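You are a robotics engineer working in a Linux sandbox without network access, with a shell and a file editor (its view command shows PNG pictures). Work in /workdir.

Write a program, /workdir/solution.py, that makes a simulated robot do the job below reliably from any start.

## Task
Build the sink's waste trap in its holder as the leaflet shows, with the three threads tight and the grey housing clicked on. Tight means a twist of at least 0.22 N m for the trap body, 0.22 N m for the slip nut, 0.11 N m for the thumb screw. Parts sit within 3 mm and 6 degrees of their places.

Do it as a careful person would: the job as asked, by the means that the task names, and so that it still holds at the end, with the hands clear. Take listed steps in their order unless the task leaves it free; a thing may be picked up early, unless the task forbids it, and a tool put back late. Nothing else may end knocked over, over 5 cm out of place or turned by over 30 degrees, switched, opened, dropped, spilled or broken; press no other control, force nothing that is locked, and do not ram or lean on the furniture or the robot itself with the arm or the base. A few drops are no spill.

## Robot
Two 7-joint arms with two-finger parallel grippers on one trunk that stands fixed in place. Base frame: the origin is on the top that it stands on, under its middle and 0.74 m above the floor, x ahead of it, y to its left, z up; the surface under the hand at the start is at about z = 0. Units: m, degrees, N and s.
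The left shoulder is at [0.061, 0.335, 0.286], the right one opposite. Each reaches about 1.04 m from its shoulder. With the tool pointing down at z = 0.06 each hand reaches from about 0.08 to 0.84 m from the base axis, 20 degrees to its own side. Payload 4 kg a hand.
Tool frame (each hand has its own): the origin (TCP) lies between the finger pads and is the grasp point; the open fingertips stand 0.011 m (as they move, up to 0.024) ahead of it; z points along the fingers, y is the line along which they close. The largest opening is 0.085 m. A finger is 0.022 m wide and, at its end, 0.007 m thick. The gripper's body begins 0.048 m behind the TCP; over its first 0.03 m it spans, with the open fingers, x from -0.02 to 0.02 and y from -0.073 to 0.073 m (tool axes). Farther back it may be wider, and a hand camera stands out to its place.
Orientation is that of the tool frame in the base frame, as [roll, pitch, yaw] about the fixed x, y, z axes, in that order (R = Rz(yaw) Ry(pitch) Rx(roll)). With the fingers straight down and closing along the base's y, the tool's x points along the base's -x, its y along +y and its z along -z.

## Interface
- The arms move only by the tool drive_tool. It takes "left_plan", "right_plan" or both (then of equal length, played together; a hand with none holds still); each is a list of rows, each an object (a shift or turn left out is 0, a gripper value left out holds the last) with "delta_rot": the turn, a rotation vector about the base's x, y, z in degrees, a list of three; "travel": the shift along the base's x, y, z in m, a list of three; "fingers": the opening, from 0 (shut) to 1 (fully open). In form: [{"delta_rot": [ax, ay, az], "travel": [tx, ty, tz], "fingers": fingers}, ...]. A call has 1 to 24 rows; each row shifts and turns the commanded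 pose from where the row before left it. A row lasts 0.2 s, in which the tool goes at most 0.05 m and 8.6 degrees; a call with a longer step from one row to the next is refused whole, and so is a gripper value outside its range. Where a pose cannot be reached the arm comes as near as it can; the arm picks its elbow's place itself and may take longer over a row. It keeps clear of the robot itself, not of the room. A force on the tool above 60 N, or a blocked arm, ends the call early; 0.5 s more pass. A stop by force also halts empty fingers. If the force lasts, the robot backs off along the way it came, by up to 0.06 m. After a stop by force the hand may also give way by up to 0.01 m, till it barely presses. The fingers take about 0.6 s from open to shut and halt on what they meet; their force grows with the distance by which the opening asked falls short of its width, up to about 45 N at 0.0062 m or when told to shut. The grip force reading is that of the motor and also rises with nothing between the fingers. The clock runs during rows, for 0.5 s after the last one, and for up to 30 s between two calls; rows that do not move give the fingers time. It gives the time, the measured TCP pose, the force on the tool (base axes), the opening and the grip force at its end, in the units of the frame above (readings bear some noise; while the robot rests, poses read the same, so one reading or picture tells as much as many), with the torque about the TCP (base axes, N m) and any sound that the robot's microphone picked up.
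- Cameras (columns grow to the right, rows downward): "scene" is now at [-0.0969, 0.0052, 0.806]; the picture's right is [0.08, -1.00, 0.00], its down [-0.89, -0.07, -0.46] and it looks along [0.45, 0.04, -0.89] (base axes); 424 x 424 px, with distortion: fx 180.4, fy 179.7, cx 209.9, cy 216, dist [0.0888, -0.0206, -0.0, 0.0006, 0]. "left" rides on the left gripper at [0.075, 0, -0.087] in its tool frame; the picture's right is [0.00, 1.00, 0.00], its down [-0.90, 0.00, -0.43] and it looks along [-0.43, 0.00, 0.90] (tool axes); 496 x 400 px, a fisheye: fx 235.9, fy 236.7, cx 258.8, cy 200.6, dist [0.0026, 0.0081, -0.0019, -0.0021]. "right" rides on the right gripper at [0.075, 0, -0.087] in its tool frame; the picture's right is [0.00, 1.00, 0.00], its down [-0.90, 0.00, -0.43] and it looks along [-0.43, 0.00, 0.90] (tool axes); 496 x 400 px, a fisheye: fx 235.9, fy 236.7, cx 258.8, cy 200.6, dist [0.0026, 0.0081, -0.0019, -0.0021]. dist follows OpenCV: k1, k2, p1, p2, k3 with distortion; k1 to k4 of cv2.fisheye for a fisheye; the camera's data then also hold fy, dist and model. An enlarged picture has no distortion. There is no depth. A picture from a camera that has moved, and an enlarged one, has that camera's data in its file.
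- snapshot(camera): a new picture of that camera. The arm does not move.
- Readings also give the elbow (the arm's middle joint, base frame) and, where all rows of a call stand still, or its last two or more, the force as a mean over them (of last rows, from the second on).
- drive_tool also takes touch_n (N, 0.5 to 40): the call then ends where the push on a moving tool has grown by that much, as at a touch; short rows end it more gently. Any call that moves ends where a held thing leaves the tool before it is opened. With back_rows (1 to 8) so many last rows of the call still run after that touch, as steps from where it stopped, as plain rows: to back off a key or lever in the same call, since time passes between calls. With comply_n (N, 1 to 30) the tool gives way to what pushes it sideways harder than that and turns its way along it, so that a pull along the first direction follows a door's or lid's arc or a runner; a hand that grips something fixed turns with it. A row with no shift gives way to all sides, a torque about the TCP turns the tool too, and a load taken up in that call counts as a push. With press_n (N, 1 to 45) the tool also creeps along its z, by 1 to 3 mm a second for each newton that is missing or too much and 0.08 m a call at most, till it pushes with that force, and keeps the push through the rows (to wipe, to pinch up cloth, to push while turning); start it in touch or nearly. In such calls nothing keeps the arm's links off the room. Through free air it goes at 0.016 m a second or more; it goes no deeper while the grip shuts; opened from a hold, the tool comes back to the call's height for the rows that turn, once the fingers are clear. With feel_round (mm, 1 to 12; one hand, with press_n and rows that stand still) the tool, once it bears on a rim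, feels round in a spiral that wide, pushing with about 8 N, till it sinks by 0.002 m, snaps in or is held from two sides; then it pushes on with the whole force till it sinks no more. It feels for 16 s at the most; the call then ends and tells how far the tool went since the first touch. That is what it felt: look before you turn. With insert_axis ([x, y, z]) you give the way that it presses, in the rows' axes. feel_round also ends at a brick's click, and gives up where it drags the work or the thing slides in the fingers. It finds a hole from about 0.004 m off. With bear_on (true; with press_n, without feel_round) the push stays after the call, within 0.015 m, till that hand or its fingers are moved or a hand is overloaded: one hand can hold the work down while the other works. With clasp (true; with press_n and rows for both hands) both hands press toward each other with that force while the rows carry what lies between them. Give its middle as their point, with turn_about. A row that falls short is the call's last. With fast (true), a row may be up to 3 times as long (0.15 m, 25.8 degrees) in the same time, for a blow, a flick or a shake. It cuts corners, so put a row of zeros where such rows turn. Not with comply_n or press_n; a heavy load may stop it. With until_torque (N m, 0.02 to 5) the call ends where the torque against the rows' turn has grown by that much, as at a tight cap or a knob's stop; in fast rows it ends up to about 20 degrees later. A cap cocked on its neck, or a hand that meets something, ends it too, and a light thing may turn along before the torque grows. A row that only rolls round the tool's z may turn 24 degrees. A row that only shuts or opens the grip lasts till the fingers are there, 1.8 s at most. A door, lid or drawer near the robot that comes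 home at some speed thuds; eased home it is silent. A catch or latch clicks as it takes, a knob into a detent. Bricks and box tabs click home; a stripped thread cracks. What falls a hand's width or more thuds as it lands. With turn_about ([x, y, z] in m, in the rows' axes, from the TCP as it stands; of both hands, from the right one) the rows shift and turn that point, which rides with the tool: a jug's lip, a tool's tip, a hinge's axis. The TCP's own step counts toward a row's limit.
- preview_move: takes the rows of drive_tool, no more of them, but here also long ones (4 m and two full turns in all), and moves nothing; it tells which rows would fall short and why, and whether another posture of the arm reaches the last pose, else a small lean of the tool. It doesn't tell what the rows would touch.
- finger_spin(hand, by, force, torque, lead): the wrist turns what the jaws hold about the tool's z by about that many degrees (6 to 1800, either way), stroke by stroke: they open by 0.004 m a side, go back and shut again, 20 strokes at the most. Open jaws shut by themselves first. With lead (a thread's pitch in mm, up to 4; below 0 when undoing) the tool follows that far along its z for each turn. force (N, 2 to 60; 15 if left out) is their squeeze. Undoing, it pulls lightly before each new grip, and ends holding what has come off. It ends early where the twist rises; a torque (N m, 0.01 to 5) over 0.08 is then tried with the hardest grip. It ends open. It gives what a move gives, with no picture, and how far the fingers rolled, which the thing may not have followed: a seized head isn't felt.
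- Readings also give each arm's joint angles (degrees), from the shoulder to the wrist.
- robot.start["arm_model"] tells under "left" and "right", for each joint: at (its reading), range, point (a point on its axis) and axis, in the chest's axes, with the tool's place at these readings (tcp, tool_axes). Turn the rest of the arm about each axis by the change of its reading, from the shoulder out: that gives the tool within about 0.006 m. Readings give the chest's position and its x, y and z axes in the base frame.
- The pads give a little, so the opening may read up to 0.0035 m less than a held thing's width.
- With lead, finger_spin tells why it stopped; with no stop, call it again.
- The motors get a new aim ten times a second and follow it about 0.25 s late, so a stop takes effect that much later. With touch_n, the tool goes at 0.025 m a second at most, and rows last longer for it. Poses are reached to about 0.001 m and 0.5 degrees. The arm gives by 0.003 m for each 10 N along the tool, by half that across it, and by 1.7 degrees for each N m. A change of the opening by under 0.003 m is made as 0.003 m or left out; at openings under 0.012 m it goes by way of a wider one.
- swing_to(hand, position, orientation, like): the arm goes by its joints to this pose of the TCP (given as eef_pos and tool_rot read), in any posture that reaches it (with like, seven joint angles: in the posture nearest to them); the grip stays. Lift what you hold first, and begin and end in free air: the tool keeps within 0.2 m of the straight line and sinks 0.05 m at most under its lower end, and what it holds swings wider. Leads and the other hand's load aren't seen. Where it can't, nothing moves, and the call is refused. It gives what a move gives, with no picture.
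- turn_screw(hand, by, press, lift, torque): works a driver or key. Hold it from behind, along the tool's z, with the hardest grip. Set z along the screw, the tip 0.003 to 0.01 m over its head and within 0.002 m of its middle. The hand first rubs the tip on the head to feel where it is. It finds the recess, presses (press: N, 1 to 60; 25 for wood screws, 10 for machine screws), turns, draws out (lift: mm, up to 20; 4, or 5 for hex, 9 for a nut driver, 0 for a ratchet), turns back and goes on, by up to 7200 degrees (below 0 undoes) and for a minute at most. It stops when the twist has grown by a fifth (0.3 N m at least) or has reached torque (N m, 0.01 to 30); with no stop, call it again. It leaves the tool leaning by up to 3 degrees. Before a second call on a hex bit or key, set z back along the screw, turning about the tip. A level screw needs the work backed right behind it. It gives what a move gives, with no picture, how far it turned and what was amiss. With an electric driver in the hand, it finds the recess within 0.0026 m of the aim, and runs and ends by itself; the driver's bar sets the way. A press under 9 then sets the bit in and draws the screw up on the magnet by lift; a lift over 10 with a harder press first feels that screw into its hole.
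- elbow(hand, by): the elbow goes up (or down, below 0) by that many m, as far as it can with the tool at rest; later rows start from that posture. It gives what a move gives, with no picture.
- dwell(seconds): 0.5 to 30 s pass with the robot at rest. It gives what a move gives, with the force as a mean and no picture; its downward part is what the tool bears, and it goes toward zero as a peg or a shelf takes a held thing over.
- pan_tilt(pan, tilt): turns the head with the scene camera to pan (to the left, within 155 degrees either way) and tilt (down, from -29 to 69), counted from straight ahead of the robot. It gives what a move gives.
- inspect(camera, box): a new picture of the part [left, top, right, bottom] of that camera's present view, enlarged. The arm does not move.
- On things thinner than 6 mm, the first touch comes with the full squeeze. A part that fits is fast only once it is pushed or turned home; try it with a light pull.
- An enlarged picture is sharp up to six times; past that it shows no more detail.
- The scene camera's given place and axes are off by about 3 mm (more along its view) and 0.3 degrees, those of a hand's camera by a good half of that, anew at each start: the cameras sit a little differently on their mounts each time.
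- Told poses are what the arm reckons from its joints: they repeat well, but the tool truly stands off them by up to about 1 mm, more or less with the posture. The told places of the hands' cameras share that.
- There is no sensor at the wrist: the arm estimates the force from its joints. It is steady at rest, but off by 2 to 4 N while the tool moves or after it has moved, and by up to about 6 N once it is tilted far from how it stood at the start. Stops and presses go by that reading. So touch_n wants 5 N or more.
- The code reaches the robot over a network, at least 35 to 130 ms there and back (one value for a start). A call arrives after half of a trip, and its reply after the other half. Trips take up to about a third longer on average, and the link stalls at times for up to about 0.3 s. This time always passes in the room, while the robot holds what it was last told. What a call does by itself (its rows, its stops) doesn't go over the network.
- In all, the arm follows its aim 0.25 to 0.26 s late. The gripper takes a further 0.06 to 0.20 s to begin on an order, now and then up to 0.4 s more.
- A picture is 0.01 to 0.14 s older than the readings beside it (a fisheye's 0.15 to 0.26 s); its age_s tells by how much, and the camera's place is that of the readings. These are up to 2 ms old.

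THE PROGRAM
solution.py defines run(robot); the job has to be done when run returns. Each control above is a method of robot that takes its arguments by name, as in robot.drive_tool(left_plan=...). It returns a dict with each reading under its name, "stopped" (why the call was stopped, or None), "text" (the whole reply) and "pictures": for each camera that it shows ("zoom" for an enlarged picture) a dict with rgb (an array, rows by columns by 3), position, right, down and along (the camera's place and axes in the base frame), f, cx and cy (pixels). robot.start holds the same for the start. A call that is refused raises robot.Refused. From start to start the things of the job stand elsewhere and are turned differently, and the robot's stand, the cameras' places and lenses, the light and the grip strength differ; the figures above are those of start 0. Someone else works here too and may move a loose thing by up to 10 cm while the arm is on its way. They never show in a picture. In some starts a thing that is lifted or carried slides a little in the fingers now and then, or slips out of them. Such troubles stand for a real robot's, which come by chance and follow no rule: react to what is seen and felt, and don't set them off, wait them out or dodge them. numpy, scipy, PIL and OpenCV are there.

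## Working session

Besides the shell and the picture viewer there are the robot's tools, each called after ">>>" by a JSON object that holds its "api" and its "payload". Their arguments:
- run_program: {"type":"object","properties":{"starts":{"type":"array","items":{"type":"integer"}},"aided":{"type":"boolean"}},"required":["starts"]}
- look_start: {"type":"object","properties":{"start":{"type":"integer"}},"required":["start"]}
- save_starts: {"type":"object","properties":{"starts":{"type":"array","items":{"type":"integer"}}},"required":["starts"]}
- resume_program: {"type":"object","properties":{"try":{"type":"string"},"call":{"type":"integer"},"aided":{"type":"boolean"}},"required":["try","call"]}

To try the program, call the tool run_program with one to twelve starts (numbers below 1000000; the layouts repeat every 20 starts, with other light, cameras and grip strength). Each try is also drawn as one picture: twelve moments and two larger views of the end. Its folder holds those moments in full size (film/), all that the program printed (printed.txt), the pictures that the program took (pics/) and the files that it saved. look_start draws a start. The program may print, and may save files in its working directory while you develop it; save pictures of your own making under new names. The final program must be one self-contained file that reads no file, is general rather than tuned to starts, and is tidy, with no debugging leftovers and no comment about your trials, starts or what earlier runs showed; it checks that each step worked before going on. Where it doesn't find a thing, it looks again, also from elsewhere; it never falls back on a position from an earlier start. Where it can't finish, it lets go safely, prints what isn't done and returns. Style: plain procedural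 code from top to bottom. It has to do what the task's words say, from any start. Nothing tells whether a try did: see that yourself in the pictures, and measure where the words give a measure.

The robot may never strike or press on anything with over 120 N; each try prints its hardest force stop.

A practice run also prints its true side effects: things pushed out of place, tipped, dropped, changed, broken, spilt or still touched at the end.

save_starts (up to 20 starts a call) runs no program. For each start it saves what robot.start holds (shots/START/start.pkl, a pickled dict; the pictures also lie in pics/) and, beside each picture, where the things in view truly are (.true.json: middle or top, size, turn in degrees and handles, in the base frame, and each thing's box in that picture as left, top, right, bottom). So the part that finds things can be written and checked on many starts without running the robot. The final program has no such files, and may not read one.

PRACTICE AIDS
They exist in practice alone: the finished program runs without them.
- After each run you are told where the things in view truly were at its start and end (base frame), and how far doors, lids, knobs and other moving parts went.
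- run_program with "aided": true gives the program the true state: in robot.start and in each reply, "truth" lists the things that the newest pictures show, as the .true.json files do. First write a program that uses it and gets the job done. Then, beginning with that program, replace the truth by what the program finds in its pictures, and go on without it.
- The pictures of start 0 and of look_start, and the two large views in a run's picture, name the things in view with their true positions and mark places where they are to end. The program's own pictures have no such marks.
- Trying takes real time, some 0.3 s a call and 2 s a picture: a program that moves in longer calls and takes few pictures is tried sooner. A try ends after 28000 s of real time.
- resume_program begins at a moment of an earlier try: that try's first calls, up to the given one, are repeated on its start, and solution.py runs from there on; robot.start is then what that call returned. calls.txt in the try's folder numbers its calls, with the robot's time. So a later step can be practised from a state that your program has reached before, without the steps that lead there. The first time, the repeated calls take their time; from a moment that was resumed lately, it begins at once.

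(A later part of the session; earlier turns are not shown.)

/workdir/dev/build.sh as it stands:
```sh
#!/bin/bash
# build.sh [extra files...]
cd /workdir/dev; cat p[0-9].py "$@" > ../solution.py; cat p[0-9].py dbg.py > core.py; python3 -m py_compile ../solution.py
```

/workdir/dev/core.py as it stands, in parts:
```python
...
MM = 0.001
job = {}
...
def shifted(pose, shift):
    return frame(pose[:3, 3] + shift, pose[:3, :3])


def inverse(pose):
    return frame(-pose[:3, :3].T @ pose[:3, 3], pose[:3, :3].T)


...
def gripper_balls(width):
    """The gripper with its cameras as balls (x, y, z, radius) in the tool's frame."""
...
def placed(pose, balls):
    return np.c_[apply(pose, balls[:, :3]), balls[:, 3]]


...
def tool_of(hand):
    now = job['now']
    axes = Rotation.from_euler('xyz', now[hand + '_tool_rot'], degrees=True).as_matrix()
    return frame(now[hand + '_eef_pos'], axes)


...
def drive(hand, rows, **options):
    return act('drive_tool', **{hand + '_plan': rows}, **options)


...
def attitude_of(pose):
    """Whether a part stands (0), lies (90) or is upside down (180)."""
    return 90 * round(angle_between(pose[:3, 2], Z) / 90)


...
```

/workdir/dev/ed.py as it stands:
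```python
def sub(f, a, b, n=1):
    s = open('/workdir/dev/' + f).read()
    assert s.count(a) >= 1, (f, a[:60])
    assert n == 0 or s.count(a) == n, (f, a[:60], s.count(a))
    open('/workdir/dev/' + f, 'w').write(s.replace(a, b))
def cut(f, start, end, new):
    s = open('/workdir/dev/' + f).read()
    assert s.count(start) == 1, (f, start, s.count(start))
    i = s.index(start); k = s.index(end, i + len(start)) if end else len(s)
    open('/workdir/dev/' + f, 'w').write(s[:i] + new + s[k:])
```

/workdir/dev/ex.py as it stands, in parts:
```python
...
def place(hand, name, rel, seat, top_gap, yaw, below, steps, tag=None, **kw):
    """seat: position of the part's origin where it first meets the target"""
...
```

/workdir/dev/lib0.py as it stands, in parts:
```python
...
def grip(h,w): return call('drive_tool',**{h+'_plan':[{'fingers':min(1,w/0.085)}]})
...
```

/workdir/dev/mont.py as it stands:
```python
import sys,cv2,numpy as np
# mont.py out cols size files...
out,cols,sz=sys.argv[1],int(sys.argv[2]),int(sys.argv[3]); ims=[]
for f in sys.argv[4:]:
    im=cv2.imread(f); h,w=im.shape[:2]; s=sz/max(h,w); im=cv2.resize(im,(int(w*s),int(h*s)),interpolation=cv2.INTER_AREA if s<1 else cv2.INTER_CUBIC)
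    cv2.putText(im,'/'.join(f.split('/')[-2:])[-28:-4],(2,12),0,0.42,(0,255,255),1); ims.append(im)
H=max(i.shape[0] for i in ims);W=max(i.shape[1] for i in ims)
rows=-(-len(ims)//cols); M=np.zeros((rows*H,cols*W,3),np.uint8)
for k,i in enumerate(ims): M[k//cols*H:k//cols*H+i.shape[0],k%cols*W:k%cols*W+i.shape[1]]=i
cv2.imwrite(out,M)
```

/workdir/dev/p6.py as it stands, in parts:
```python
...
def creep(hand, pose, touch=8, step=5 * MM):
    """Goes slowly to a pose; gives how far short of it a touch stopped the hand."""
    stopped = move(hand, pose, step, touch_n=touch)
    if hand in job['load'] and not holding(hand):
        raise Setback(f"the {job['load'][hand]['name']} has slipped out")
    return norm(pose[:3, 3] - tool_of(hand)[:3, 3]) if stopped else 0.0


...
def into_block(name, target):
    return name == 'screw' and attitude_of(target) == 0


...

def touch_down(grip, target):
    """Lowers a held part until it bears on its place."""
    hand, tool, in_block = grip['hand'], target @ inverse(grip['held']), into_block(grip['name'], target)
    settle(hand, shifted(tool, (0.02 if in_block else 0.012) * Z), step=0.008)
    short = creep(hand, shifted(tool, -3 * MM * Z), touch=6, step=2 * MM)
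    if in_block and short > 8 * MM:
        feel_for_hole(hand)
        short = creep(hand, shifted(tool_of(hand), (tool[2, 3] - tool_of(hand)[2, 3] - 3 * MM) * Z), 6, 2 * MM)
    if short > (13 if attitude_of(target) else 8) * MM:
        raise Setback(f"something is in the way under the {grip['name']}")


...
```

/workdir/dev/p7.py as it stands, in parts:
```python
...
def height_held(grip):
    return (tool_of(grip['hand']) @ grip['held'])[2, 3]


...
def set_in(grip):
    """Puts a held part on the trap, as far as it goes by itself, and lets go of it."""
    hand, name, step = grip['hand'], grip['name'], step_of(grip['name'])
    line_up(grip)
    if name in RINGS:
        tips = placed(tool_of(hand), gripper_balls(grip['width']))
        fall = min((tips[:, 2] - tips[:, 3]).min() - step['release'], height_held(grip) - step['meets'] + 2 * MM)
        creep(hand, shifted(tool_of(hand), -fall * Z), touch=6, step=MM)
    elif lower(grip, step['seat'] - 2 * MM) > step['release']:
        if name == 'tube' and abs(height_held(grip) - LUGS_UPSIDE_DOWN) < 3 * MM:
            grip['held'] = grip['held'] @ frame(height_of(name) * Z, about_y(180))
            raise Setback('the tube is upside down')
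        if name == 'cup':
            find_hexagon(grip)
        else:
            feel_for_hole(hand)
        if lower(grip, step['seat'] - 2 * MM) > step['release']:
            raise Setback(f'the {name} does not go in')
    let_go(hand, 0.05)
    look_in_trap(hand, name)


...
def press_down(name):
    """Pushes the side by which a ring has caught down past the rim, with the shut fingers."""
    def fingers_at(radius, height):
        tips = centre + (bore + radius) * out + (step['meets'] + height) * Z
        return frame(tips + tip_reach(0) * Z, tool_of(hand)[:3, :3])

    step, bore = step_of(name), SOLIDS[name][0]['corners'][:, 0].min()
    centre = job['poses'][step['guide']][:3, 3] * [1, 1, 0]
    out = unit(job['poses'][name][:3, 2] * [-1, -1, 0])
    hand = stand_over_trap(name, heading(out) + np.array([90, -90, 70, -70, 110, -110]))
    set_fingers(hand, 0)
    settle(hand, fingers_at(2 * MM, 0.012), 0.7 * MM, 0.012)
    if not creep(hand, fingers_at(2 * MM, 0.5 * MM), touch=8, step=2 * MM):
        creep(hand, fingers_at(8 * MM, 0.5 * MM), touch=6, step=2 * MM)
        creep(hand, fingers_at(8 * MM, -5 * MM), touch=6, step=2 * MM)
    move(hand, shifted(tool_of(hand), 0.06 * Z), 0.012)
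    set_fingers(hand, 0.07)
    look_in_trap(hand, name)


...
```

```bash
cd /workdir/dev; awk '/install washer/{f=1} f' ../runs/074_start312/log.txt | cut -c1-190 | sed 's/  */ /g' | sed -n 121,235p | grep -v "inspec\|stand_over\|look_in_trap \["; cd ../runs/074_start312; ls v03[6-9]*jpg v04*jpg | tr '\n' ' '
```

```text
 376 886.5 . swing_ l -> [347.8 100.1 259.1] F[-0.7 -0.2 -0.3] w70.0 j7 -98 cpu 4.7
 377 887.7 . drive_ l 3r -> [347.5 100.1 259.4] F[-0.8 -0.1 -0.3] w70.0 j7 -98
 378 889.3 . drive_ l 1r f=0.0 -> [347.5 100.1 259.4] F[-0.8 -0.1 -0.3] w0.0 j7 -98
 379 891.1 . drive_ l 6r -> [332.7 109.4 228.4] F[ 0.1 -0.8 -0.8] w0.0 j7 -98
 380 892.9 . drive_ l 6r {'touch_n': 8} -> [332.2 109.1 218.4] F[-0.9 -0.1 1. ] w0.0 j7 -98
 381 894.3 . drive_ l 4r {'touch_n': 6} -> [326.8 112.1 217.6] F[-1.7 -0.9 0.3] w0.0 j7 -99
 382 895.5 . drive_ l 3r {'touch_n': 6} -> [326.8 113.2 211.3] F[-1.3 -0.6 -0.3] w0.0 j7 -98
 383 897.3 . drive_ l 6r -> [326.8 113.1 271.8] F[-1. -0.3 -0.2] w0.0 j7 -98
 384 898.7 . drive_ l 1r f=70.0 -> [326.8 113.1 271.4] F[-1. -0.3 -0.1] w70.0 j7 -98
 384 898.7 > look_in_trap left washer
 386 901.0 . drive_ l 8r -> [378.6 82.7 281.3] F[-1.5 -0.2 0.2] w70.0 j7 -97
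 388 903.4 . drive_ l 8r -> [326.2 113.2 271.0] F[-0.2 -1.2 -0.1] w70.0 j7 -98
 388 903.4 fit2 washer q=0.45 [348.0 99.7 186.1] tilt 0.0 yaw 0 | TRUE [352.0 97.0 191.0] tilt 29 yaw -96.0 z [175.0 207.0] err [-4.0 2.7 -1.8]
 388 903.4 fit2 washer q=0.87 [350.8 98.2 188.7] tilt 28.8 yaw 6 | TRUE [352.0 97.0 191.0] tilt 29 yaw -96.0 z [175.0 207.0] err [-0.0 0.3 0.3]
 388 903.4 > regrip washer
 388 903.4 > pick_up washer left lean 29 w 3.8 room 25.0
 389 909.6 . drive_ l 1r f=14.7 -> [326.2 113.2 270.9] F[-0.1 -1.3 -0.1] w14.7 j7 -98 cpu 5.0
 390 920.3 . swing_ l -> [339.9 109.6 292.5] F[-0.6 0. -0.2] w14.7 j7 97
 391 921.4 . drive_ l 3r -> [339.9 109.7 292.5] F[-0.6 0. -0.3] w14.7 j7 97
 391 921.4 > look_at left washer
 392 921.4 fit1 washer q=0.87 [350.7 98.0 188.7] tilt 28.8 yaw 6 | TRUE [352.0 97.0 191.0] tilt 29 yaw -96.0 z [175.0 207.0] err [-0.2 0.1 0.3]
 392 921.4 < look_at [350.7 98.0 188.7] tilt 28.8 yaw 6 colour [0.51, 0.51, 0.51, 0.51, 0.25, 0.51]
 393 925.5 . drive_ l 15r {'touch_n': 10} -> [339.9 109.4 221.7] F[-0.1 -0.7 -0.4] w14.7 j7 97
 394 926.7 . drive_ l 3r {'touch_n': 7} -> [340.3 109.4 217.7] F[-0.6 -0.3 0.5] w14.7 j7 97
 395 927.9 . drive_ l 1r f=0.0 -> [340.2 109.4 217.7] F[-0.6 -0.2 0.5] w8.4 j7 97
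 396 928.7 . drive_ l 1r -> [339.9 109.9 221.4] F[-0.9 -0.3 0.4] w8.4 j7 97
 397 930.7 . drive_ l 7r -> [339.6 110.1 277.6] F[-0.7 -0.7 0.1] w8.4 j7 97
 397 930.7 > put_down left
 398 933.2 . swing_ l -> [178.0 2.1 139.9] F[-0.6 0. -0.7] w8.4 j7 64
 399 934.8 . swing_ l -> [179.0 1.3 58.9] F[-0.2 -0.3 0.1] w8.4 j7 62
 400 936.0 . drive_ l 3r -> [179.1 1.0 59.4] F[-0.2 -0.4 0.1] w8.4 j7 62
 401 936.0 held washer q=0.87 [186.9 -7.7 30.0] tilt 30.9 yaw 6 moved [-3.6 2.7 -9.0] | TRUE [188.0 -9.0 32.0] tilt 31 yaw -95.0 z [16.0 49.0] err [0.1 0.3 0.7]
 402 944.4 . swing_ l -> [164.0 -34.6 140.3] F[-1.8 -0.7 -0.4] w8.4 j7 -67
 403 945.7 . swing_ l -> [164.3 -33.8 58.3] F[-0.9 0.4 0.4] w8.4 j7 -68
 404 946.9 . drive_ l 3r -> [164.3 -34.0 58.8] F[-0.9 0.2 0.6] w8.4 j7 -68
 405 946.9 held washer q=0.89 [171.1 -8.5 39.5] tilt 0.2 yaw 120 moved [0.8 1.3 0.0] | TRUE [171.0 -9.0 42.0] tilt 0 yaw 27.0 z [39.0 46.0] err [0.1 0.5 0.5]
 406 949.9 . drive_ l 7r -> [162.9 -35.8 29.8] F[-0.8 -0.6 -0.6] w8.4 j7 -69
 407 951.2 . drive_ l 4r -> [163.1 -36.1 30.9] F[-2.3 0.6 -0.2] w8.4 j7 -69
 408 952.7 . drive_ l 4r -> [162.7 -35.4 30.5] F[-1.7 0.3 0.3] w8.4 j7 -69
 409 954.1 . drive_ l 4r -> [162.7 -35.4 30.5] F[-1.7 0.3 0.3] w8.4 j7 -69
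 410 955.5 . drive_ l 4r -> [163.7 -35.5 30.3] F[-2.9 0.8 -0.9] w8.4 j7 -69
 411 957.1 . drive_ l 8r {'touch_n': 6} -> [163.7 -35.7 26.1] F[-2. -0.8 0.5] w8.4 j7 -69 STOP stopped in row 5 (left hand): the force on the tool changed by as much as was asked; 
 411 957.1 !! put_down: something is in the way under the washer [0.15, 0.09, 0.24, 0.29, 0.24, 0.23, 0.16, 0.14, 0.26, 0.24, 0.29, 0.15, 0.29, 0.29, 0.25, 0.25, 0.26, 0.26, 0.24, 0.
 411 957.1 !! regrip: something is in the way under the washer [0.15, 0.09, 0.24, 0.29, 0.24, 0.23, 0.16, 0.14, 0.26, 0.24, 0.29, 0.15, 0.29, 0.29, 0.25, 0.25, 0.26, 0.26, 0.24, 0.24, 
 411 957.1 !! install: something is in the way under the washer [0.15, 0.09, 0.24, 0.29, 0.24, 0.23, 0.16, 0.14, 0.26, 0.24, 0.29, 0.15, 0.29, 0.29, 0.25, 0.25, 0.26, 0.26, 0.24, 0.24, 0
 411 957.1 > withdraw 
 412 958.0 . drive_ l 1r -> [163.8 -35.8 27.2] F[-2.5 -0.8 -0.1] w8.4 j7 -69
 413 960.0 . drive_ l 7r -> [160.8 -50.8 84.1] F[-1.8 1. -1.2] w8.4 j7 -68
 413 960.0 > install washer
 413 960.0 > put_down left
 414 961.5 . swing_ l -> [170.7 -48.8 58.2] F[-0.8 0.5 -0.5] w8.4 j7 -55
 415 962.7 . drive_ l 3r -> [170.9 -48.8 58.5] F[-0.8 0.5 -0.5] w8.4 j7 -55
 416 962.7 held washer q=0.89 [189.3 -30.0 39.2] tilt 0.2 yaw 90 moved [-0.3 0.2 0.1] | TRUE [189.0 -30.0 42.0] tilt 1 yaw -3.0 z [39.0 46.0] err [0.3 0.0 0.3]
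 417 965.6 . drive_ l 7r -> [171.9 -48.9 30.8] F[-0.9 0.3 0.4] w8.4 j7 -56
 418 967.0 . drive_ l 4r -> [171.9 -49.0 30.7] F[-1.4 -1.5 -0.7] w8.4 j7 -57
 419 968.5 . drive_ l 4r -> [171.7 -48.9 30.5] F[-1.3 -0.5 -0.6] w8.4 j7 -56
 420 970.1 . drive_ l 8r {'touch_n': 6} -> [171.4 -49.0 26.1] F[-2.2 -1.3 0.3] w8.4 j7 -57 STOP stopped in row 5 (left hand): the force on the tool changed by as much as was asked; th
 420 970.1 !! put_down: something is in the way under the washer [0.22, 0.24, 0.24, 0.17, 0.25, 0.19, 0.25, 0.19, 0.15, 0.15, 0.23, 0.23, 0.25, 0.16, 0.24, 0.24, 0.25, 0.25, 0.24, 0.24
 420 970.1 !! install: something is in the way under the washer [0.22, 0.24, 0.24, 0.17, 0.25, 0.19, 0.25, 0.19, 0.15, 0.15, 0.23, 0.23, 0.25, 0.16, 0.24, 0.24, 0.25, 0.25, 0.24, 0.24, 0
 420 970.1 > withdraw 
 421 970.9 . drive_ l 1r -> [171.3 -48.8 27.0] F[-1. -0.8 -0.9] w8.4 j7 -56
 422 972.9 . drive_ l 7r -> [162.0 -60.9 84.4] F[-2.7 0.5 -0.1] w8.4 j7 -54
 422 972.9 > install washer
 422 972.9 > put_down left
 423 978.9 . swing_ l -> [188.3 -151.3 140.0] F[-0.1 -1.9 0.3] w8.4 j7 -151
 424 980.6 . swing_ l -> [188.5 -151.3 58.2] F[ 0.2 -1.2 0.4] w8.4 j7 -133
 425 981.8 . drive_ l 3r -> [188.6 -151.5 58.6] F[-1.4 -1.1 0.2] w8.4 j7 -134
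 426 981.8 held washer q=0.84 [170.0 -169.1 39.4] tilt 0.2 yaw -90 moved [-0.0 1.1 -0.0] | TRUE [170.0 -170.0 42.0] tilt 0 yaw 177.0 z [39.0 45.0] err [-0.0 0.9 0.4]
 427 984.8 . drive_ l 7r -> [188.7 -151.9 30.5] F[ 0.1 -2.3 0.1] w8.4 j7 -129
 428 986.2 . drive_ l 4r -> [188.6 -152.6 30.1] F[-0.8 -1. 0.2] w8.4 j7 -129
 429 988.0 . drive_ l 8r {'touch_n': 6} -> [188.3 -152.4 26.1] F[-1. -0.8 0.7] w8.4 j7 -127 STOP stopped in row 6 (left hand): the force on the tool changed by as much as was asked; 
 429 988.0 !! put_down: something is in the way under the washer [0.31, 0.32, 0.33, 0.33, 0.35, 0.21, 0.34, 0.25, 0.25, 0.25, 0.32, 0.26, 0.32, 0.32, 0.32, 0.32, 0.33, 0.33, 0.33, 0.33
 429 988.0 !! install: something is in the way under the washer [0.31, 0.32, 0.33, 0.33, 0.35, 0.21, 0.34, 0.25, 0.25, 0.25, 0.32, 0.26, 0.32, 0.32, 0.32, 0.32, 0.33, 0.33, 0.33, 0.33, 0
 429 988.0 > withdraw 
 430 988.8 . drive_ l 1r -> [188.2 -152.3 27.0] F[-1.7 -2.2 0.2] w8.4 j7 -127
 431 990.8 . drive_ l 7r -> [198.4 -139.5 84.2] F[-1.5 -2.4 -0.3] w8.4 j7 -137
 431 990.8 > install washer
 431 990.8 > put_down left
 432 993.9 . swing_ l -> [198.8 -137.9 220.5] F[ 0.4 -2. -0.6] w8.4 j7 -148
 433 997.7 . swing_ l -> [107.1 -21.4 166.8] F[-0.9 0.3 -0.2] w8.4 j7 -95
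 434 1001.1 . swing_ l -> [145.5 -136.4 220.0] F[-0.9 0.3 0.1] w8.4 j7 -43
 435 1002.7 . swing_ l -> [145.0 -136.0 57.9] F[-0.3 -0.2 0.7] w8.4 j7 -56
 436 1003.9 . drive_ l 3r -> [144.9 -136.2 58.4] F[-0.3 -0.3 0.7] w8.4 j7 -56
 437 1003.9 held washer q=0.87 [170.1 -128.9 39.3] tilt 0.3 yaw 60 moved [0.2 1.4 -0.0] | TRUE [170.0 -129.0 42.0] tilt 0 yaw -33.0 z [39.0 45.0] err [0.1 0.1 0.3]
 438 1006.8 . drive_ l 7r -> [144.7 -137.1 30.6] F[-2. 0.5 0. ] w8.4 j7 -57
 439 1008.6 . drive_ l 8r {'touch_n': 6} -> [144.6 -137.1 26.0] F[-1.7 0.5 0.6] w8.4 j7 -57 STOP stopped in row 6 (left hand): the force on the tool changed by as much as was asked; t
 439 1008.6 !! put_down: something is in the way under the washer [0.22, 0.22, 0.23, 0.21, 0.26, 0.19, 0.13, 0.13, 0.24, 0.14, 0.24, 0.22, 0.23, 0.23, 0.24, 0.24, 0.24, 0.24, 0.26, 0.26
 439 1008.6 !! install: something is in the way under the washer [0.22, 0.22, 0.23, 0.21, 0.26, 0.19, 0.13, 0.13, 0.24, 0.14, 0.24, 0.22, 0.23, 0.23, 0.24, 0.24, 0.24, 0.24, 0.26, 0.26, 0
 439 1008.6 > withdraw 
 440 1009.4 . drive_ l 1r -> [144.5 -137.1 27.0] F[-2.1 0.4 0.1] w8.4 j7 -57
 441 1011.4 . drive_ l 7r -> [130.0 -143.1 84.0] F[-0.3 -0.6 -0.4] w8.4 j7 -53
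 441 1011.4 > install washer
 441 1011.4 > put_down left
 442 1012.6 . swing_ l -> [145.2 -117.2 58.9] F[-1.6 -0.1 -0.3] w8.4 j7 -57
 443 1013.8 . drive_ l 3r -> [145.1 -117.3 58.7] F[-1.6 -0.2 -0.3] w8.4 j7 -57
 444 1013.8 held washer q=0.87 [169.8 -109.8 39.6] tilt 0.2 yaw 60 moved [-0.4 0.1 0.2] | TRUE [170.0 -111.0 42.0] tilt 0 yaw -33.0 z [39.0 46.0] err [-0.2 1.2 0.7]
 445 1016.6 . drive_ l 7r -> [144.3 -117.1 30.1] F[-1.9 -0.3 -0.2] w8.4 j7 -60
 446 1018.0 . drive_ l 4r -> [145.5 -117.6 30.2] F[-2.1 -0.6 1. ] w8.4 j7 -59
 447 1019.8 . drive_ l 8r {'touch_n': 6} -> [144.9 -118.0 25.9] F[-2.1 0. 0.9] w8.4 j7 -60 STOP stopped in row 6 (left hand): the force on the tool changed by as much as was asked; t
 447 1019.8 !! put_down: something is in the way under the washer [0.23, 0.23, 0.24, 0.19, 0.24, 0.14, 0.22, 0.17, 0.23, 0.14, 0.23, 0.23, 0.23, 0.23, 0.23, 0.23, 0.23, 0.23, 0.23, 0.23
 447 1019.8 !! install: something is in the way under the washer [0.23, 0.23, 0.24, 0.19, 0.24, 0.14, 0.22, 0.17, 0.23, 0.14, 0.23, 0.23, 0.23, 0.23, 0.23, 0.23, 0.23, 0.23, 0.23, 0.23, 0
 447 1019.8 > withdraw 
 448 1020.6 . drive_ l 1r -> [145.3 -117.9 27.1] F[-0.4 -0.6 -0.8] w8.4 j7 -60
 449 1022.6 . drive_ l 7r -> [130.8 -123.8 83.2] F[-1.3 -0.7 -0.9] w8.4 j7 -56
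 449 1022.6 > install washer
v0362_washer.jpg v0362_washer_b.jpg v0375_washer.jpg v0375_washer_b.jpg v0388_washer.jpg v0388_washer_b.jpg v0392_washer.jpg v0401_held_washer.jpg v0405_held_washer.jpg v0416_held_washer.jpg v0426_held_washer.jpg v0437_held_washer.jpg v0444_held_washer.jpg v0453_held_washer.jpg v0462_held_washer.jpg v0473_held_washer.jpg v0486_held_washer.jpg v0495_held_washer.jpg 
```

```bash
cd /workdir/runs; for r in 059_* 06[15]_* 071_* 074_*; do if grep -q "> press_down" $r/log.txt; then echo "== $r"; grep "> set_in \(washer\|seal\|gasket\)\|> press_down\|fit2 \(washer\|seal\|gasket\)\|> regrip \(washer\|seal\|gasket\)" $r/log.txt | sed -E 's/ +/ /g; s/yaw [-0-9.]+//g; s/\[[^]]*\] tilt/tilt/g; s/err.*//' | awk '/fit2/{n++; if(n%2==0) print; next} {print}' | grep -B2 -A1 press_down | cut -c1-90; fi; done; ls -d 059_* 06[15]_* 071_* 074_* | wc -l
```

```text
== 059_start40
 325 747.2 > set_in washer left lean 0 w 3.8 room 12.0
 344 770.9 fit2 washer q=0.83 tilt 22.5  | TRUE tilt 157  z [177.0 203.0] 
 344 770.9 > press_down washer
 357 791.2 > press_down washer
 370 819.9 fit2 washer q=0.85 tilt 9.5  | TRUE tilt 180  z [143.0 149.0] 
== 059_start58
 166 345.7 fit2 seal q=0.77 tilt 1.6  | TRUE tilt 0  z [57.0 61.0] 
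 405 921.3 > set_in washer right lean 0 w 3.8 room 19.1
 425 945.9 > press_down washer
 438 966.7 fit2 washer q=0.82 tilt 8.2  | TRUE tilt 0  z [143.0 149.0] 
== 059_start59
 377 917.7 > set_in washer left lean 0 w 3.8 room 25.0
 396 942.1 fit2 washer q=0.83 tilt 17.7  | TRUE tilt 17  z [180.0 199.0] 
 396 942.1 > press_down washer
 515 1268.1 > set_in gasket right lean 0 w 5.8 room 25.0
== 061_start50
 258 629.7 > set_in washer left lean 0 w 3.8 room 21.7
 277 655.0 fit2 washer q=0.86 tilt 19.7  | TRUE tilt 20  z [178.0 201.0] 
 277 655.0 > press_down washer
 290 678.5 fit2 washer q=0.78 tilt 12.9  | TRUE tilt 0  z [143.0 149.0] 
== 061_start51
 129 268.2 > set_in seal left lean 0 w 3.7 room 18.8
 150 294.9 fit2 seal q=0.84 tilt 15.5  | TRUE tilt 15  z [59.0 79.0] 
 150 294.9 > press_down seal
 164 320.2 fit2 seal q=0.00 tilt 21.1  | TRUE tilt 0  z [57.0 61.0] 
== 061_start55
 96 215.1 > set_in seal left lean 0 w 3.7 room 23.0
 116 240.8 fit2 seal q=0.82 tilt 14.1  | TRUE tilt 14  z [58.0 77.0] 
 116 240.8 > press_down seal
 130 266.1 fit2 seal q=0.83 tilt 2.2  | TRUE tilt 0  z [57.0 61.0] 
== 065_start120
 445 1037.5 > set_in washer left lean 0 w 3.8 room 25.0
 461 1058.4 fit2 washer q=0.77 tilt 12.8  | TRUE tilt 13  z [179.0 197.0] 
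 461 1058.4 > press_down washer
 475 1090.3 fit2 washer q=0.79 tilt 11.1  | TRUE tilt 0  z [143.0 149.0] 
== 065_start121
 189 428.8 > set_in seal right lean 0 w 3.7 room 25.0
 209 454.6 fit2 seal q=0.52 tilt 0.0  | TRUE tilt 15  z [56.0 79.0] 
 209 454.6 > press_down seal
 225 491.1 fit2 seal q=0.81 tilt 0.0  | TRUE tilt 0  z [57.0 61.0] 
== 065_start123
 126 257.7 > set_in seal right lean 0 w 3.7 room 18.7
 145 281.8 fit2 seal q=0.86 tilt 12.5  | TRUE tilt 13  z [58.0 79.0] 
 145 281.8 > press_down seal
 159 307.1 fit2 seal q=0.84 tilt 4.2  | TRUE tilt 0  z [57.0 61.0] 
 385 946.6 > set_in washer left lean 0 w 3.8 room 23.1
 404 971.8 fit2 washer q=0.89 tilt 17.5  | TRUE tilt 18  z [179.0 201.0] 
 404 971.8 > press_down washer
 417 994.2 fit2 washer q=0.80 tilt 11.3  | TRUE tilt 0  z [143.0 149.0] 
== 065_start126
 383 892.8 > set_in washer left lean 0 w 3.8 room 22.3
 399 914.3 fit2 washer q=0.88 tilt 18.9  | TRUE tilt 19  z [181.0 199.0] 
 399 914.3 > press_down washer
 415 941.3 fit2 washer q=0.82 tilt 15.2  | TRUE tilt 0  z [143.0 149.0] 
== 065_start127
 232 535.2 > set_in seal right lean 0 w 3.7 room 18.2
 251 559.6 fit2 seal q=0.83 tilt 14.5  | TRUE tilt 15  z [58.0 79.0] 
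 251 559.6 > press_down seal
 264 581.0 fit2 seal q=0.46 tilt 25.8  | TRUE tilt 0  z [57.0 61.0] 
== 071_start211
 270 634.2 > set_in washer left lean 0 w 3.8 room 25.0
 286 655.1 fit2 washer q=0.79 tilt 11.3  | TRUE tilt 11  z [182.0 196.0] 
 286 655.1 > press_down washer
 299 687.2 fit2 washer q=0.80 tilt 13.5  | TRUE tilt 0  z [143.0 149.0] 
== 074_start310
 280 685.1 > set_in washer left lean 0 w 3.8 room 21.6
 298 710.6 fit2 washer q=0.77 tilt 13.1  | TRUE tilt 13  z [181.0 197.0] 
 298 710.6 > press_down washer
 311 738.8 fit2 washer q=0.80 tilt 12.7  | TRUE tilt 0  z [143.0 149.0] 
== 074_start312
 312 743.5 > set_in washer left lean 0 w 3.8 room 20.9
 332 770.8 fit2 washer q=0.88 tilt 25.8  | TRUE tilt 26  z [176.0 205.0] 
 332 770.8 > press_down washer
 343 798.9 fit2 washer q=0.88 tilt 25.7  | TRUE tilt 26  z [176.0 205.0] 
 343 798.9 > press_down washer
 354 818.4 fit2 washer q=0.86 tilt 26.3  | TRUE tilt 27  z [176.0 205.0] 
 362 845.5 fit2 washer q=0.88 tilt 26.4  | TRUE tilt 27  z [176.0 205.0] 
 362 845.5 > press_down washer
 375 880.8 fit2 washer q=0.88 tilt 34.1  | TRUE tilt 34  z [173.0 207.0] 
 375 880.8 > press_down washer
 388 903.4 fit2 washer q=0.87 tilt 28.8  | TRUE tilt 29  z [175.0 207.0] 
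== 074_start314
 332 767.0 > set_in washer right lean 0 w 3.8 room 19.2
 353 794.0 fit2 washer q=0.86 tilt 19.0  | TRUE tilt 19  z [181.0 199.0] 
 353 794.0 > press_down washer
 366 818.3 fit2 washer q=0.87 tilt 18.0  | TRUE tilt 18  z [178.0 201.0] 
 366 818.3 > press_down washer
 379 851.1 fit2 washer q=0.79 tilt 11.0  | TRUE tilt 0  z [143.0 149.0] 
== 074_start316
 424 1047.0 > set_in washer right lean 0 w 3.8 room 20.7
 445 1072.7 fit2 washer q=0.79 tilt 17.5  | TRUE tilt 18  z [181.0 199.0] 
 445 1072.7 > press_down washer
 458 1095.8 fit2 washer q=0.76 tilt 15.1  | TRUE tilt 0  z [143.0 149.0] 
52
```

```bash
cd /workdir/runs/074_start312; python3 /workdir/dev/mont.py /tmp/m.png 4 330 v0320_held_washer.jpg v0332_washer.jpg v0332_washer_b.jpg v0343_washer.jpg v0375_washer.jpg v0388_washer.jpg v0401_held_washer.jpg v0405_held_washer.jpg
```

```text
(no output)
```

View /tmp/m.png

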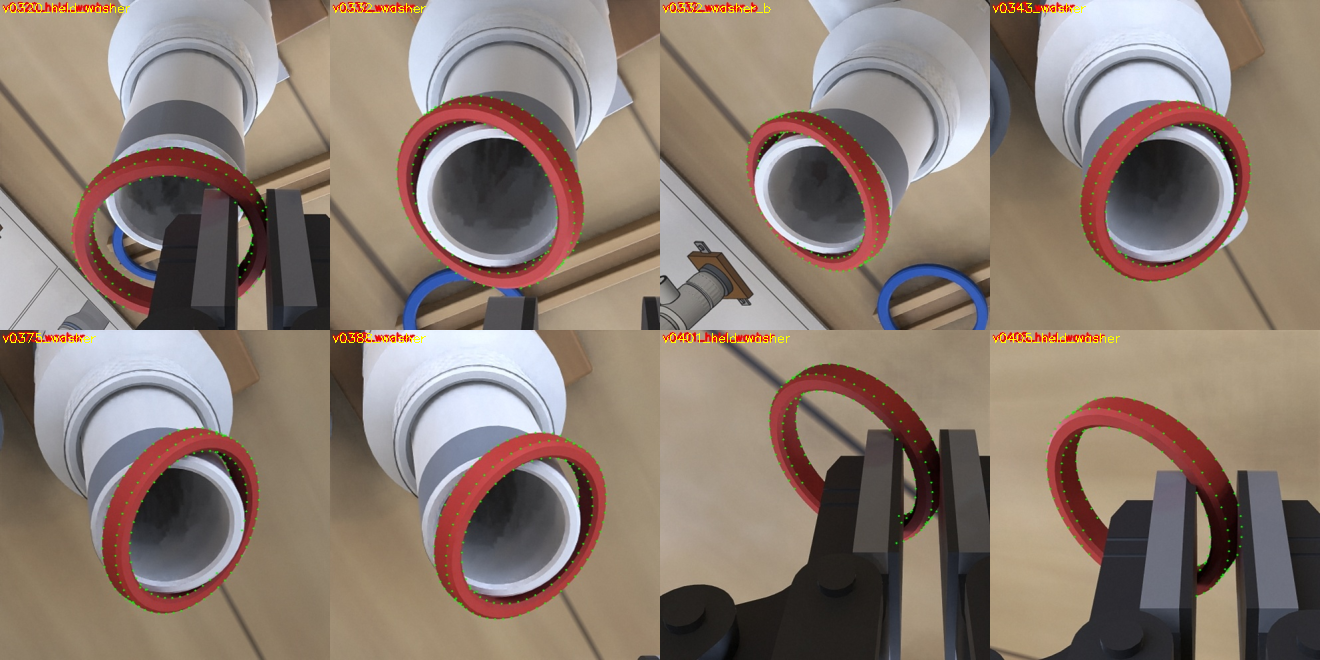

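```bash
cd /workdir/dev; python3 - <<'E'
from ed import *
sub('p6.py', '''    """Lowers a held part until it bears on its place."""
    hand, tool, in_block = grip['hand'], target @ inverse(grip['held']), into_block(grip['name'], target)
''', '''    """Lowers a held part until it bears on its place, or the fingertips do."""
    hand, tool, in_block = grip['hand'], target @ inverse(grip['held']), into_block(grip['name'], target)
    tool = shifted(tool, max(-fingertip_height(tool, grip['width']), 0) * Z)
''')
sub('p6.py', '''    if short > (13 if attitude_of(target) else 8) * MM:
''', '''    if short > ((13 if attitude_of(target) else 8) + job['setbacks']) * MM:
''')
sub('p6.py', '''def touch_down(grip, target):
''', '''def fingertip_height(tool, width):
    balls = placed(tool, gripper_balls(width))
    return (balls[:, 2] - balls[:, 3]).min()


def touch_down(grip, target):
''')
sub('p7.py', '''        tips = placed(tool_of(hand), gripper_balls(grip['width']))
        fall = min((tips[:, 2] - tips[:, 3]).min() - step['release'], height_held(grip) - step['meets'] + 2 * MM)
''', '''        tips = fingertip_height(tool_of(hand), grip['width'])
        fall = min(tips - step['release'], height_held(grip) - step['meets'] + 2 * MM)
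''')
sub('p7.py', '''    if not creep(hand, fingers_at(2 * MM, 0.5 * MM), touch=8, step=2 * MM):
        creep''', '''    if creep(hand, fingers_at(2 * MM, 0.5 * MM), touch=8, step=2 * MM):
        # The ring lies on top of the rim, so the fingertips first have to drag it to the middle.
        drive(hand, [{}] * 2 + [{'travel': (0.5 * MM * out).tolist()}] * 6, press_n=5, insert_axis=[0, 0, -1])
    else:
        creep''')
E
echo /workdir/runs/074_start312 > resume.txt; echo washer > until.txt; ./build.sh log.py; grep -n "^ *300 \|^300 " ../runs/074_start312/calls.txt
```

```text
300:300 722.9 s inspect
```

>>> {"api": "resume_program", "payload": {"try": "074_start312", "call": 300, "aided": true}}

```text
start 312: the program ran to its end; ended at 834 s after 56 calls; force stops 0; side effects: none; picture: runs/075_start312/film.png
truly, at the start (base frame, m): trap cup middle [0.098, -0.016, 0.031], turned 39.0 degrees; cup seal middle [0.281, 0.237, 0.011], turned -96.0 degrees; dip tube middle [0.236, 0.031, 0.03], turned -9.0 degrees; inlet pipe middle [0.45, 0.303, 0.048], turned 161.0 degrees; pipe washer middle [0.366, 0.228, 0.012], turned -96.0 degrees; waste gasket middle [0.45, 0.218, 0.011], turned -96.0 degrees; waste strainer middle [0.41, 0.508, 0.006], turned 164.0 degrees; trap body middle [0.352, -0.074, 0.025], turned 27.0 degrees; slip nut middle [0.194, 0.15, 0.012], turned -84.0 degrees; waste housing middle [0.274, 0.111, 0.023], turned 21.0 degrees; thumb screw middle [0.33, 0.307, 0.01], turned 93.0 degrees; screw block middle [0.288, 0.415, 0.011], turned -90.0 degrees; trap leaflet middle [0.608, 0.163, 0.133], turned -89.0 degrees; seal rest middle [0.366, 0.228, 0.005], turned -96.0 degrees; soap grate middle [0.378, -0.205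, 0.007], turned -86.0 degrees; black pump head middle [0.264, -0.21, 0.009], turned -90.0 degrees
truly, at the end (base frame, m): trap cup middle [0.348, 0.1, 0.043], turned 27.0 degrees; cup seal middle [0.348, 0.1, 0.059], turned -100.0 degrees; dip tube middle [0.348, 0.1, 0.067], turned -14.0 degrees; inlet pipe middle [0.348, 0.1, 0.145], turned 162.0 degrees; pipe washer middle [0.347, 0.1, 0.146], turned -82.0 degrees; waste gasket middle [0.451, 0.219, 0.011], turned -96.0 degrees; waste strainer middle [0.41, 0.508, 0.006], turned 164.0 degrees; trap body middle [0.347, 0.083, 0.102], turned -95.0 degrees; slip nut middle [0.194, 0.15, 0.012], turned -84.0 degrees; waste housing middle [0.274, 0.111, 0.023], turned 21.0 degrees; thumb screw middle [0.33, 0.307, 0.01], turned 93.0 degrees; long pump tube middle [0.408, -0.814, 0.07], turned -90.0 degrees; short pump tube middle [0.408, -0.866, 0.085], turned -90.0 degrees; tall flask middle [0.438, -0.685, 0.055], turned -90.0 degrees; bamboo tray middle [0.308, 0.9, 0.018], turned -90.0 degrees; pump block middle [0.408, -0.84, 0.047], turned -90.0 degrees
built ['cup', 'seal', 'tube', 'body', 'pipe', 'washer']
```

```bash
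cd /workdir/dev; cat ../runs/075_start312/log.txt | cut -c1-170 | sed 's/  */ /g' | grep -v "inspec\|stand_over\|look_in_trap \[" | sed -n 22,90p
```

```text
 313 746.3 . swing_ l -> [332.8 108.6 242.2] F[-1.2 -0.1 -0.5] w6.8 j7 80
 314 747.5 . drive_ l 3r -> [333.0 108.9 242.3] F[-1.1 0. -0.4] w6.8 j7 81
 315 747.5 held washer q=0.85 [347.1 101.6 218.8] tilt 3.5 yaw -0 moved [-0.5 1.2 0.6] | TRUE [347.0 101.0 222.0] tilt 4 yaw -92.0 z [217.0 226.0] err [0.1 0.8 -0
 316 749.5 . drive_ l 1r {'touch_n': 8} -> [334.1 105.2 242.6] F[ 0. 0.5 -0.3] w6.8 j7 77
 317 750.7 . drive_ l 3r {'touch_n': 8} -> [333.7 106.2 228.4] F[ 0.5 -1.3 -0.1] w6.8 j7 75
 318 751.9 . drive_ l 3r -> [333.9 106.2 228.8] F[ 0.4 -1.3 -0.1] w6.8 j7 76
 319 751.9 held washer q=0.85 [348.2 100.2 204.6] tilt 0.4 yaw 0 moved [0.0 -0.3 -0.4] | TRUE [348.0 100.0 208.0] tilt 0 yaw -92.0 z [205.0 211.0] err [0.2 0.2 -0
 320 754.8 . drive_ l 5r -> [333.2 106.1 220.7] F[-0.7 -0.8 0.3] w6.8 j7 76
 321 756.2 . drive_ l 4r -> [333.4 106.2 221.6] F[-1.1 -0.9 0.3] w6.8 j7 76
 322 757.6 . drive_ l 4r {'touch_n': 6} -> [333.4 106.0 217.8] F[-1.4 -1.1 -0.2] w6.8 j7 76
 322 757.6 > let_go left 
 323 758.6 . drive_ l 1r f=14.7 -> [332.9 106.1 218.4] F[-1.7 -1.2 2. ] w14.7 j7 76
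 324 760.8 . drive_ l 8r -> [333.3 104.5 267.5] F[ 0.9 -0.3 -0.6] w14.7 j7 76
 324 760.8 > look_in_trap left washer
 326 763.2 . drive_ l 8r -> [281.6 134.6 279.4] F[ 1.5 -1.2 0.7] w14.7 j7 75
 328 765.5 . drive_ l 8r -> [333.2 104.3 267.6] F[-1.3 0.3 0.7] w14.7 j7 77
 328 765.5 fit2 washer q=0.61 [348.0 101.8 182.0] tilt 0.0 yaw 0 | TRUE [347.0 100.0 190.0] tilt 20 yaw -93.0 z [179.0 201.0] err [1.0 1.8 -5.0]
 328 765.5 fit2 washer q=0.85 [347.8 100.3 188.3] tilt 20.6 yaw -0 | TRUE [347.0 100.0 190.0] tilt 20 yaw -93.0 z [179.0 201.0] err [-0.2 0.7 1.1]
 328 765.5 > press_down washer
 329 773.2 . swing_ l -> [347.4 100.6 258.7] F[-0.1 0.5 0.2] w14.7 j7 70 cpu 6.5
 330 774.4 . drive_ l 3r -> [347.2 100.5 258.9] F[-0.1 0.5 0.1] w14.7 j7 70
 331 775.5 . drive_ l 1r f=0.0 -> [347.2 100.5 258.9] F[-0.1 0.6 0.1] w0.0 j7 70
 332 777.3 . drive_ l 6r -> [365.6 94.2 229.0] F[ 0.2 -0.4 -0.8] w0.0 j7 71
 333 779.1 . drive_ l 6r {'touch_n': 8} -> [365.9 94.2 216.9] F[-0.4 -0.3 -0.3] w0.0 j7 71
 334 780.3 . drive_ l 3r {'touch_n': 6} -> [370.8 92.9 218.0] F[-1.1 -1. 0. ] w0.0 j7 71
 335 781.7 . drive_ l 4r {'touch_n': 6} -> [371.1 91.7 212.5] F[-0.5 -1.2 0. ] w0.0 j7 71
 336 783.3 . drive_ l 5r -> [371.1 91.5 272.8] F[-1.4 -1.1 -1. ] w0.0 j7 71
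 337 784.7 . drive_ l 1r f=70.0 -> [371.0 92.4 272.2] F[-1.8 -1.8 -0.2] w70.4 j7 71
 337 784.7 > look_in_trap left washer
 339 787.1 . drive_ l 8r -> [314.1 110.4 282.3] F[-0.2 -1.6 1.2] w70.4 j7 67
 341 789.4 . drive_ l 8r -> [371.4 92.1 272.0] F[ 0.2 -0.5 -0.5] w70.4 j7 71
 341 789.4 fit2 washer q=0.55 [349.1 100.4 188.6] tilt 0.0 yaw 0 | TRUE [349.0 100.0 190.0] tilt 18 yaw -91.0 z [181.0 200.0] err [0.1 0.4 1.7]
 341 789.4 fit2 washer q=0.89 [348.1 100.4 187.9] tilt 17.6 yaw -0 | TRUE [349.0 100.0 190.0] tilt 18 yaw -91.0 z [181.0 200.0] err [-0.0 0.3 0.8]
 341 789.4 > press_down washer
 342 806.1 . swing_ l -> [347.3 99.8 259.3] F[-1.3 -0.5 -0.3] w70.4 j7 -120 cpu 6.4
 343 807.4 . drive_ l 3r -> [347.3 99.8 259.3] F[-1.2 -0.5 -0.3] w70.4 j7 -120
 344 808.8 . drive_ l 1r f=0.0 -> [347.3 99.8 259.3] F[-1.3 -0.5 -0.3] w0.0 j7 -120
 345 810.5 . drive_ l 6r -> [330.1 103.2 229.0] F[-0.5 -0.9 -0.4] w0.0 j7 -122
 346 812.4 . drive_ l 6r {'touch_n': 8} -> [330.2 102.8 217.2] F[-0.1 0.3 0.7] w0.0 j7 -122
 347 813.8 . drive_ l 4r {'touch_n': 6} -> [323.5 103.3 217.6] F[-0.5 -0.6 -0.6] w0.0 j7 -122
 348 815.0 . drive_ l 3r {'touch_n': 6} -> [324.4 103.6 211.9] F[ 0.3 -0.1 0. ] w0.0 j7 -122
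 349 816.8 . drive_ l 6r -> [324.0 103.6 272.5] F[-0.1 -2.3 0.2] w0.0 j7 -122
 350 818.2 . drive_ l 1r f=70.0 -> [324.0 103.6 272.2] F[ 0. -2.1 0.2] w70.4 j7 -122
 350 818.2 > look_in_trap left washer
 352 820.5 . drive_ l 8r -> [384.0 95.5 282.3] F[-0.4 -1.4 -0.5] w70.4 j7 -117
 354 822.8 . drive_ l 8r -> [323.9 103.4 271.7] F[-0.1 0.3 -0.4] w70.4 j7 -122
 354 822.8 fit2 washer q=0.82 [347.6 100.2 143.2] tilt 0.0 yaw 0 | TRUE [347.0 100.0 146.0] tilt 0 yaw -82.0 z [143.0 149.0] err [0.6 0.2 0.3]
 354 822.8 fit2 washer q=0.83 [347.5 99.4 143.5] tilt 13.3 yaw -0 | TRUE [347.0 100.0 146.0] tilt 0 yaw -82.0 z [143.0 149.0] err [0.6 0.1 0.5]
 354 822.8 > leave_off 
 355 829.8 . swing_ l -> [407.2 438.3 290.6] F[-0.7 -0.5 0.2] w70.4 j7 -61 cpu 3.1
 356 833.7 . swing_ l -> [157.0 693.7 309.0] F[-0.2 -2.6 -0.6] w70.4 j7 1
 356 833.7 end; real 55 cpu 20
```

```bash
cd /workdir; ls; ls dev; cat dev/until.txt dev/inject.txt; cat build.sh dev/build.sh 2>/dev/null; wc -l dev/p*.py
```

```text
__pycache__
dev
pics
runs
shots
solution.py
start0
tab.py
aid.py
bak
build.sh
c1.py
c2.py
c3.py
core.py
dbg.py
e1.py
e10.py
e11.py
e13.py
e14.py
e15.py
e16.py
e17.py
e18.py
e19.py
e2.py
e20.py
e21.py
e22.py
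e23.py
e24.py
e25.py
e26.py
e27.py
e28.py
e3.py
e4.py
e5.py
e6.py
e7.py
e8.py
e9.py
ed.py
ex.py
ey.py
f1.py
g1.py
g2.py
g3.py
g4.py
grid.py
inject.txt
k0.py
lg.sh
lib.py
lib0.py
log.py
mont.py
mount0_left.npy
mount0_right.npy
p1.py
p2.py
p3.py
p4.py
p5.py
p6.py
p7.py
q1.py
resume.txt
s1.py
s2.py
s3.py
s4.py
s5.py
s6.py
sb.sh
t1.py
t2.py
t3.py
t4.py
t5.py
t6.py
t7.py
u1.py
u2.py
u3.py
u4.py
u5.py
until.txt
w1.py
w2.py
w3.py
x1.py
x2.py
x3.py
x4.py
x5.py
x6.py
y1.py
y2.py
washer
1
#!/bin/bash
# build.sh [extra files...]
cd /workdir/dev; cat p[0-9].py "$@" > ../solution.py; cat p[0-9].py dbg.py > core.py; python3 -m py_compile ../solution.py
   323 dev/p1.py
   282 dev/p2.py
   137 dev/p3.py
   437 dev/p4.py
   389 dev/p5.py
   554 dev/p6.py
   428 dev/p7.py
  2550 total
```

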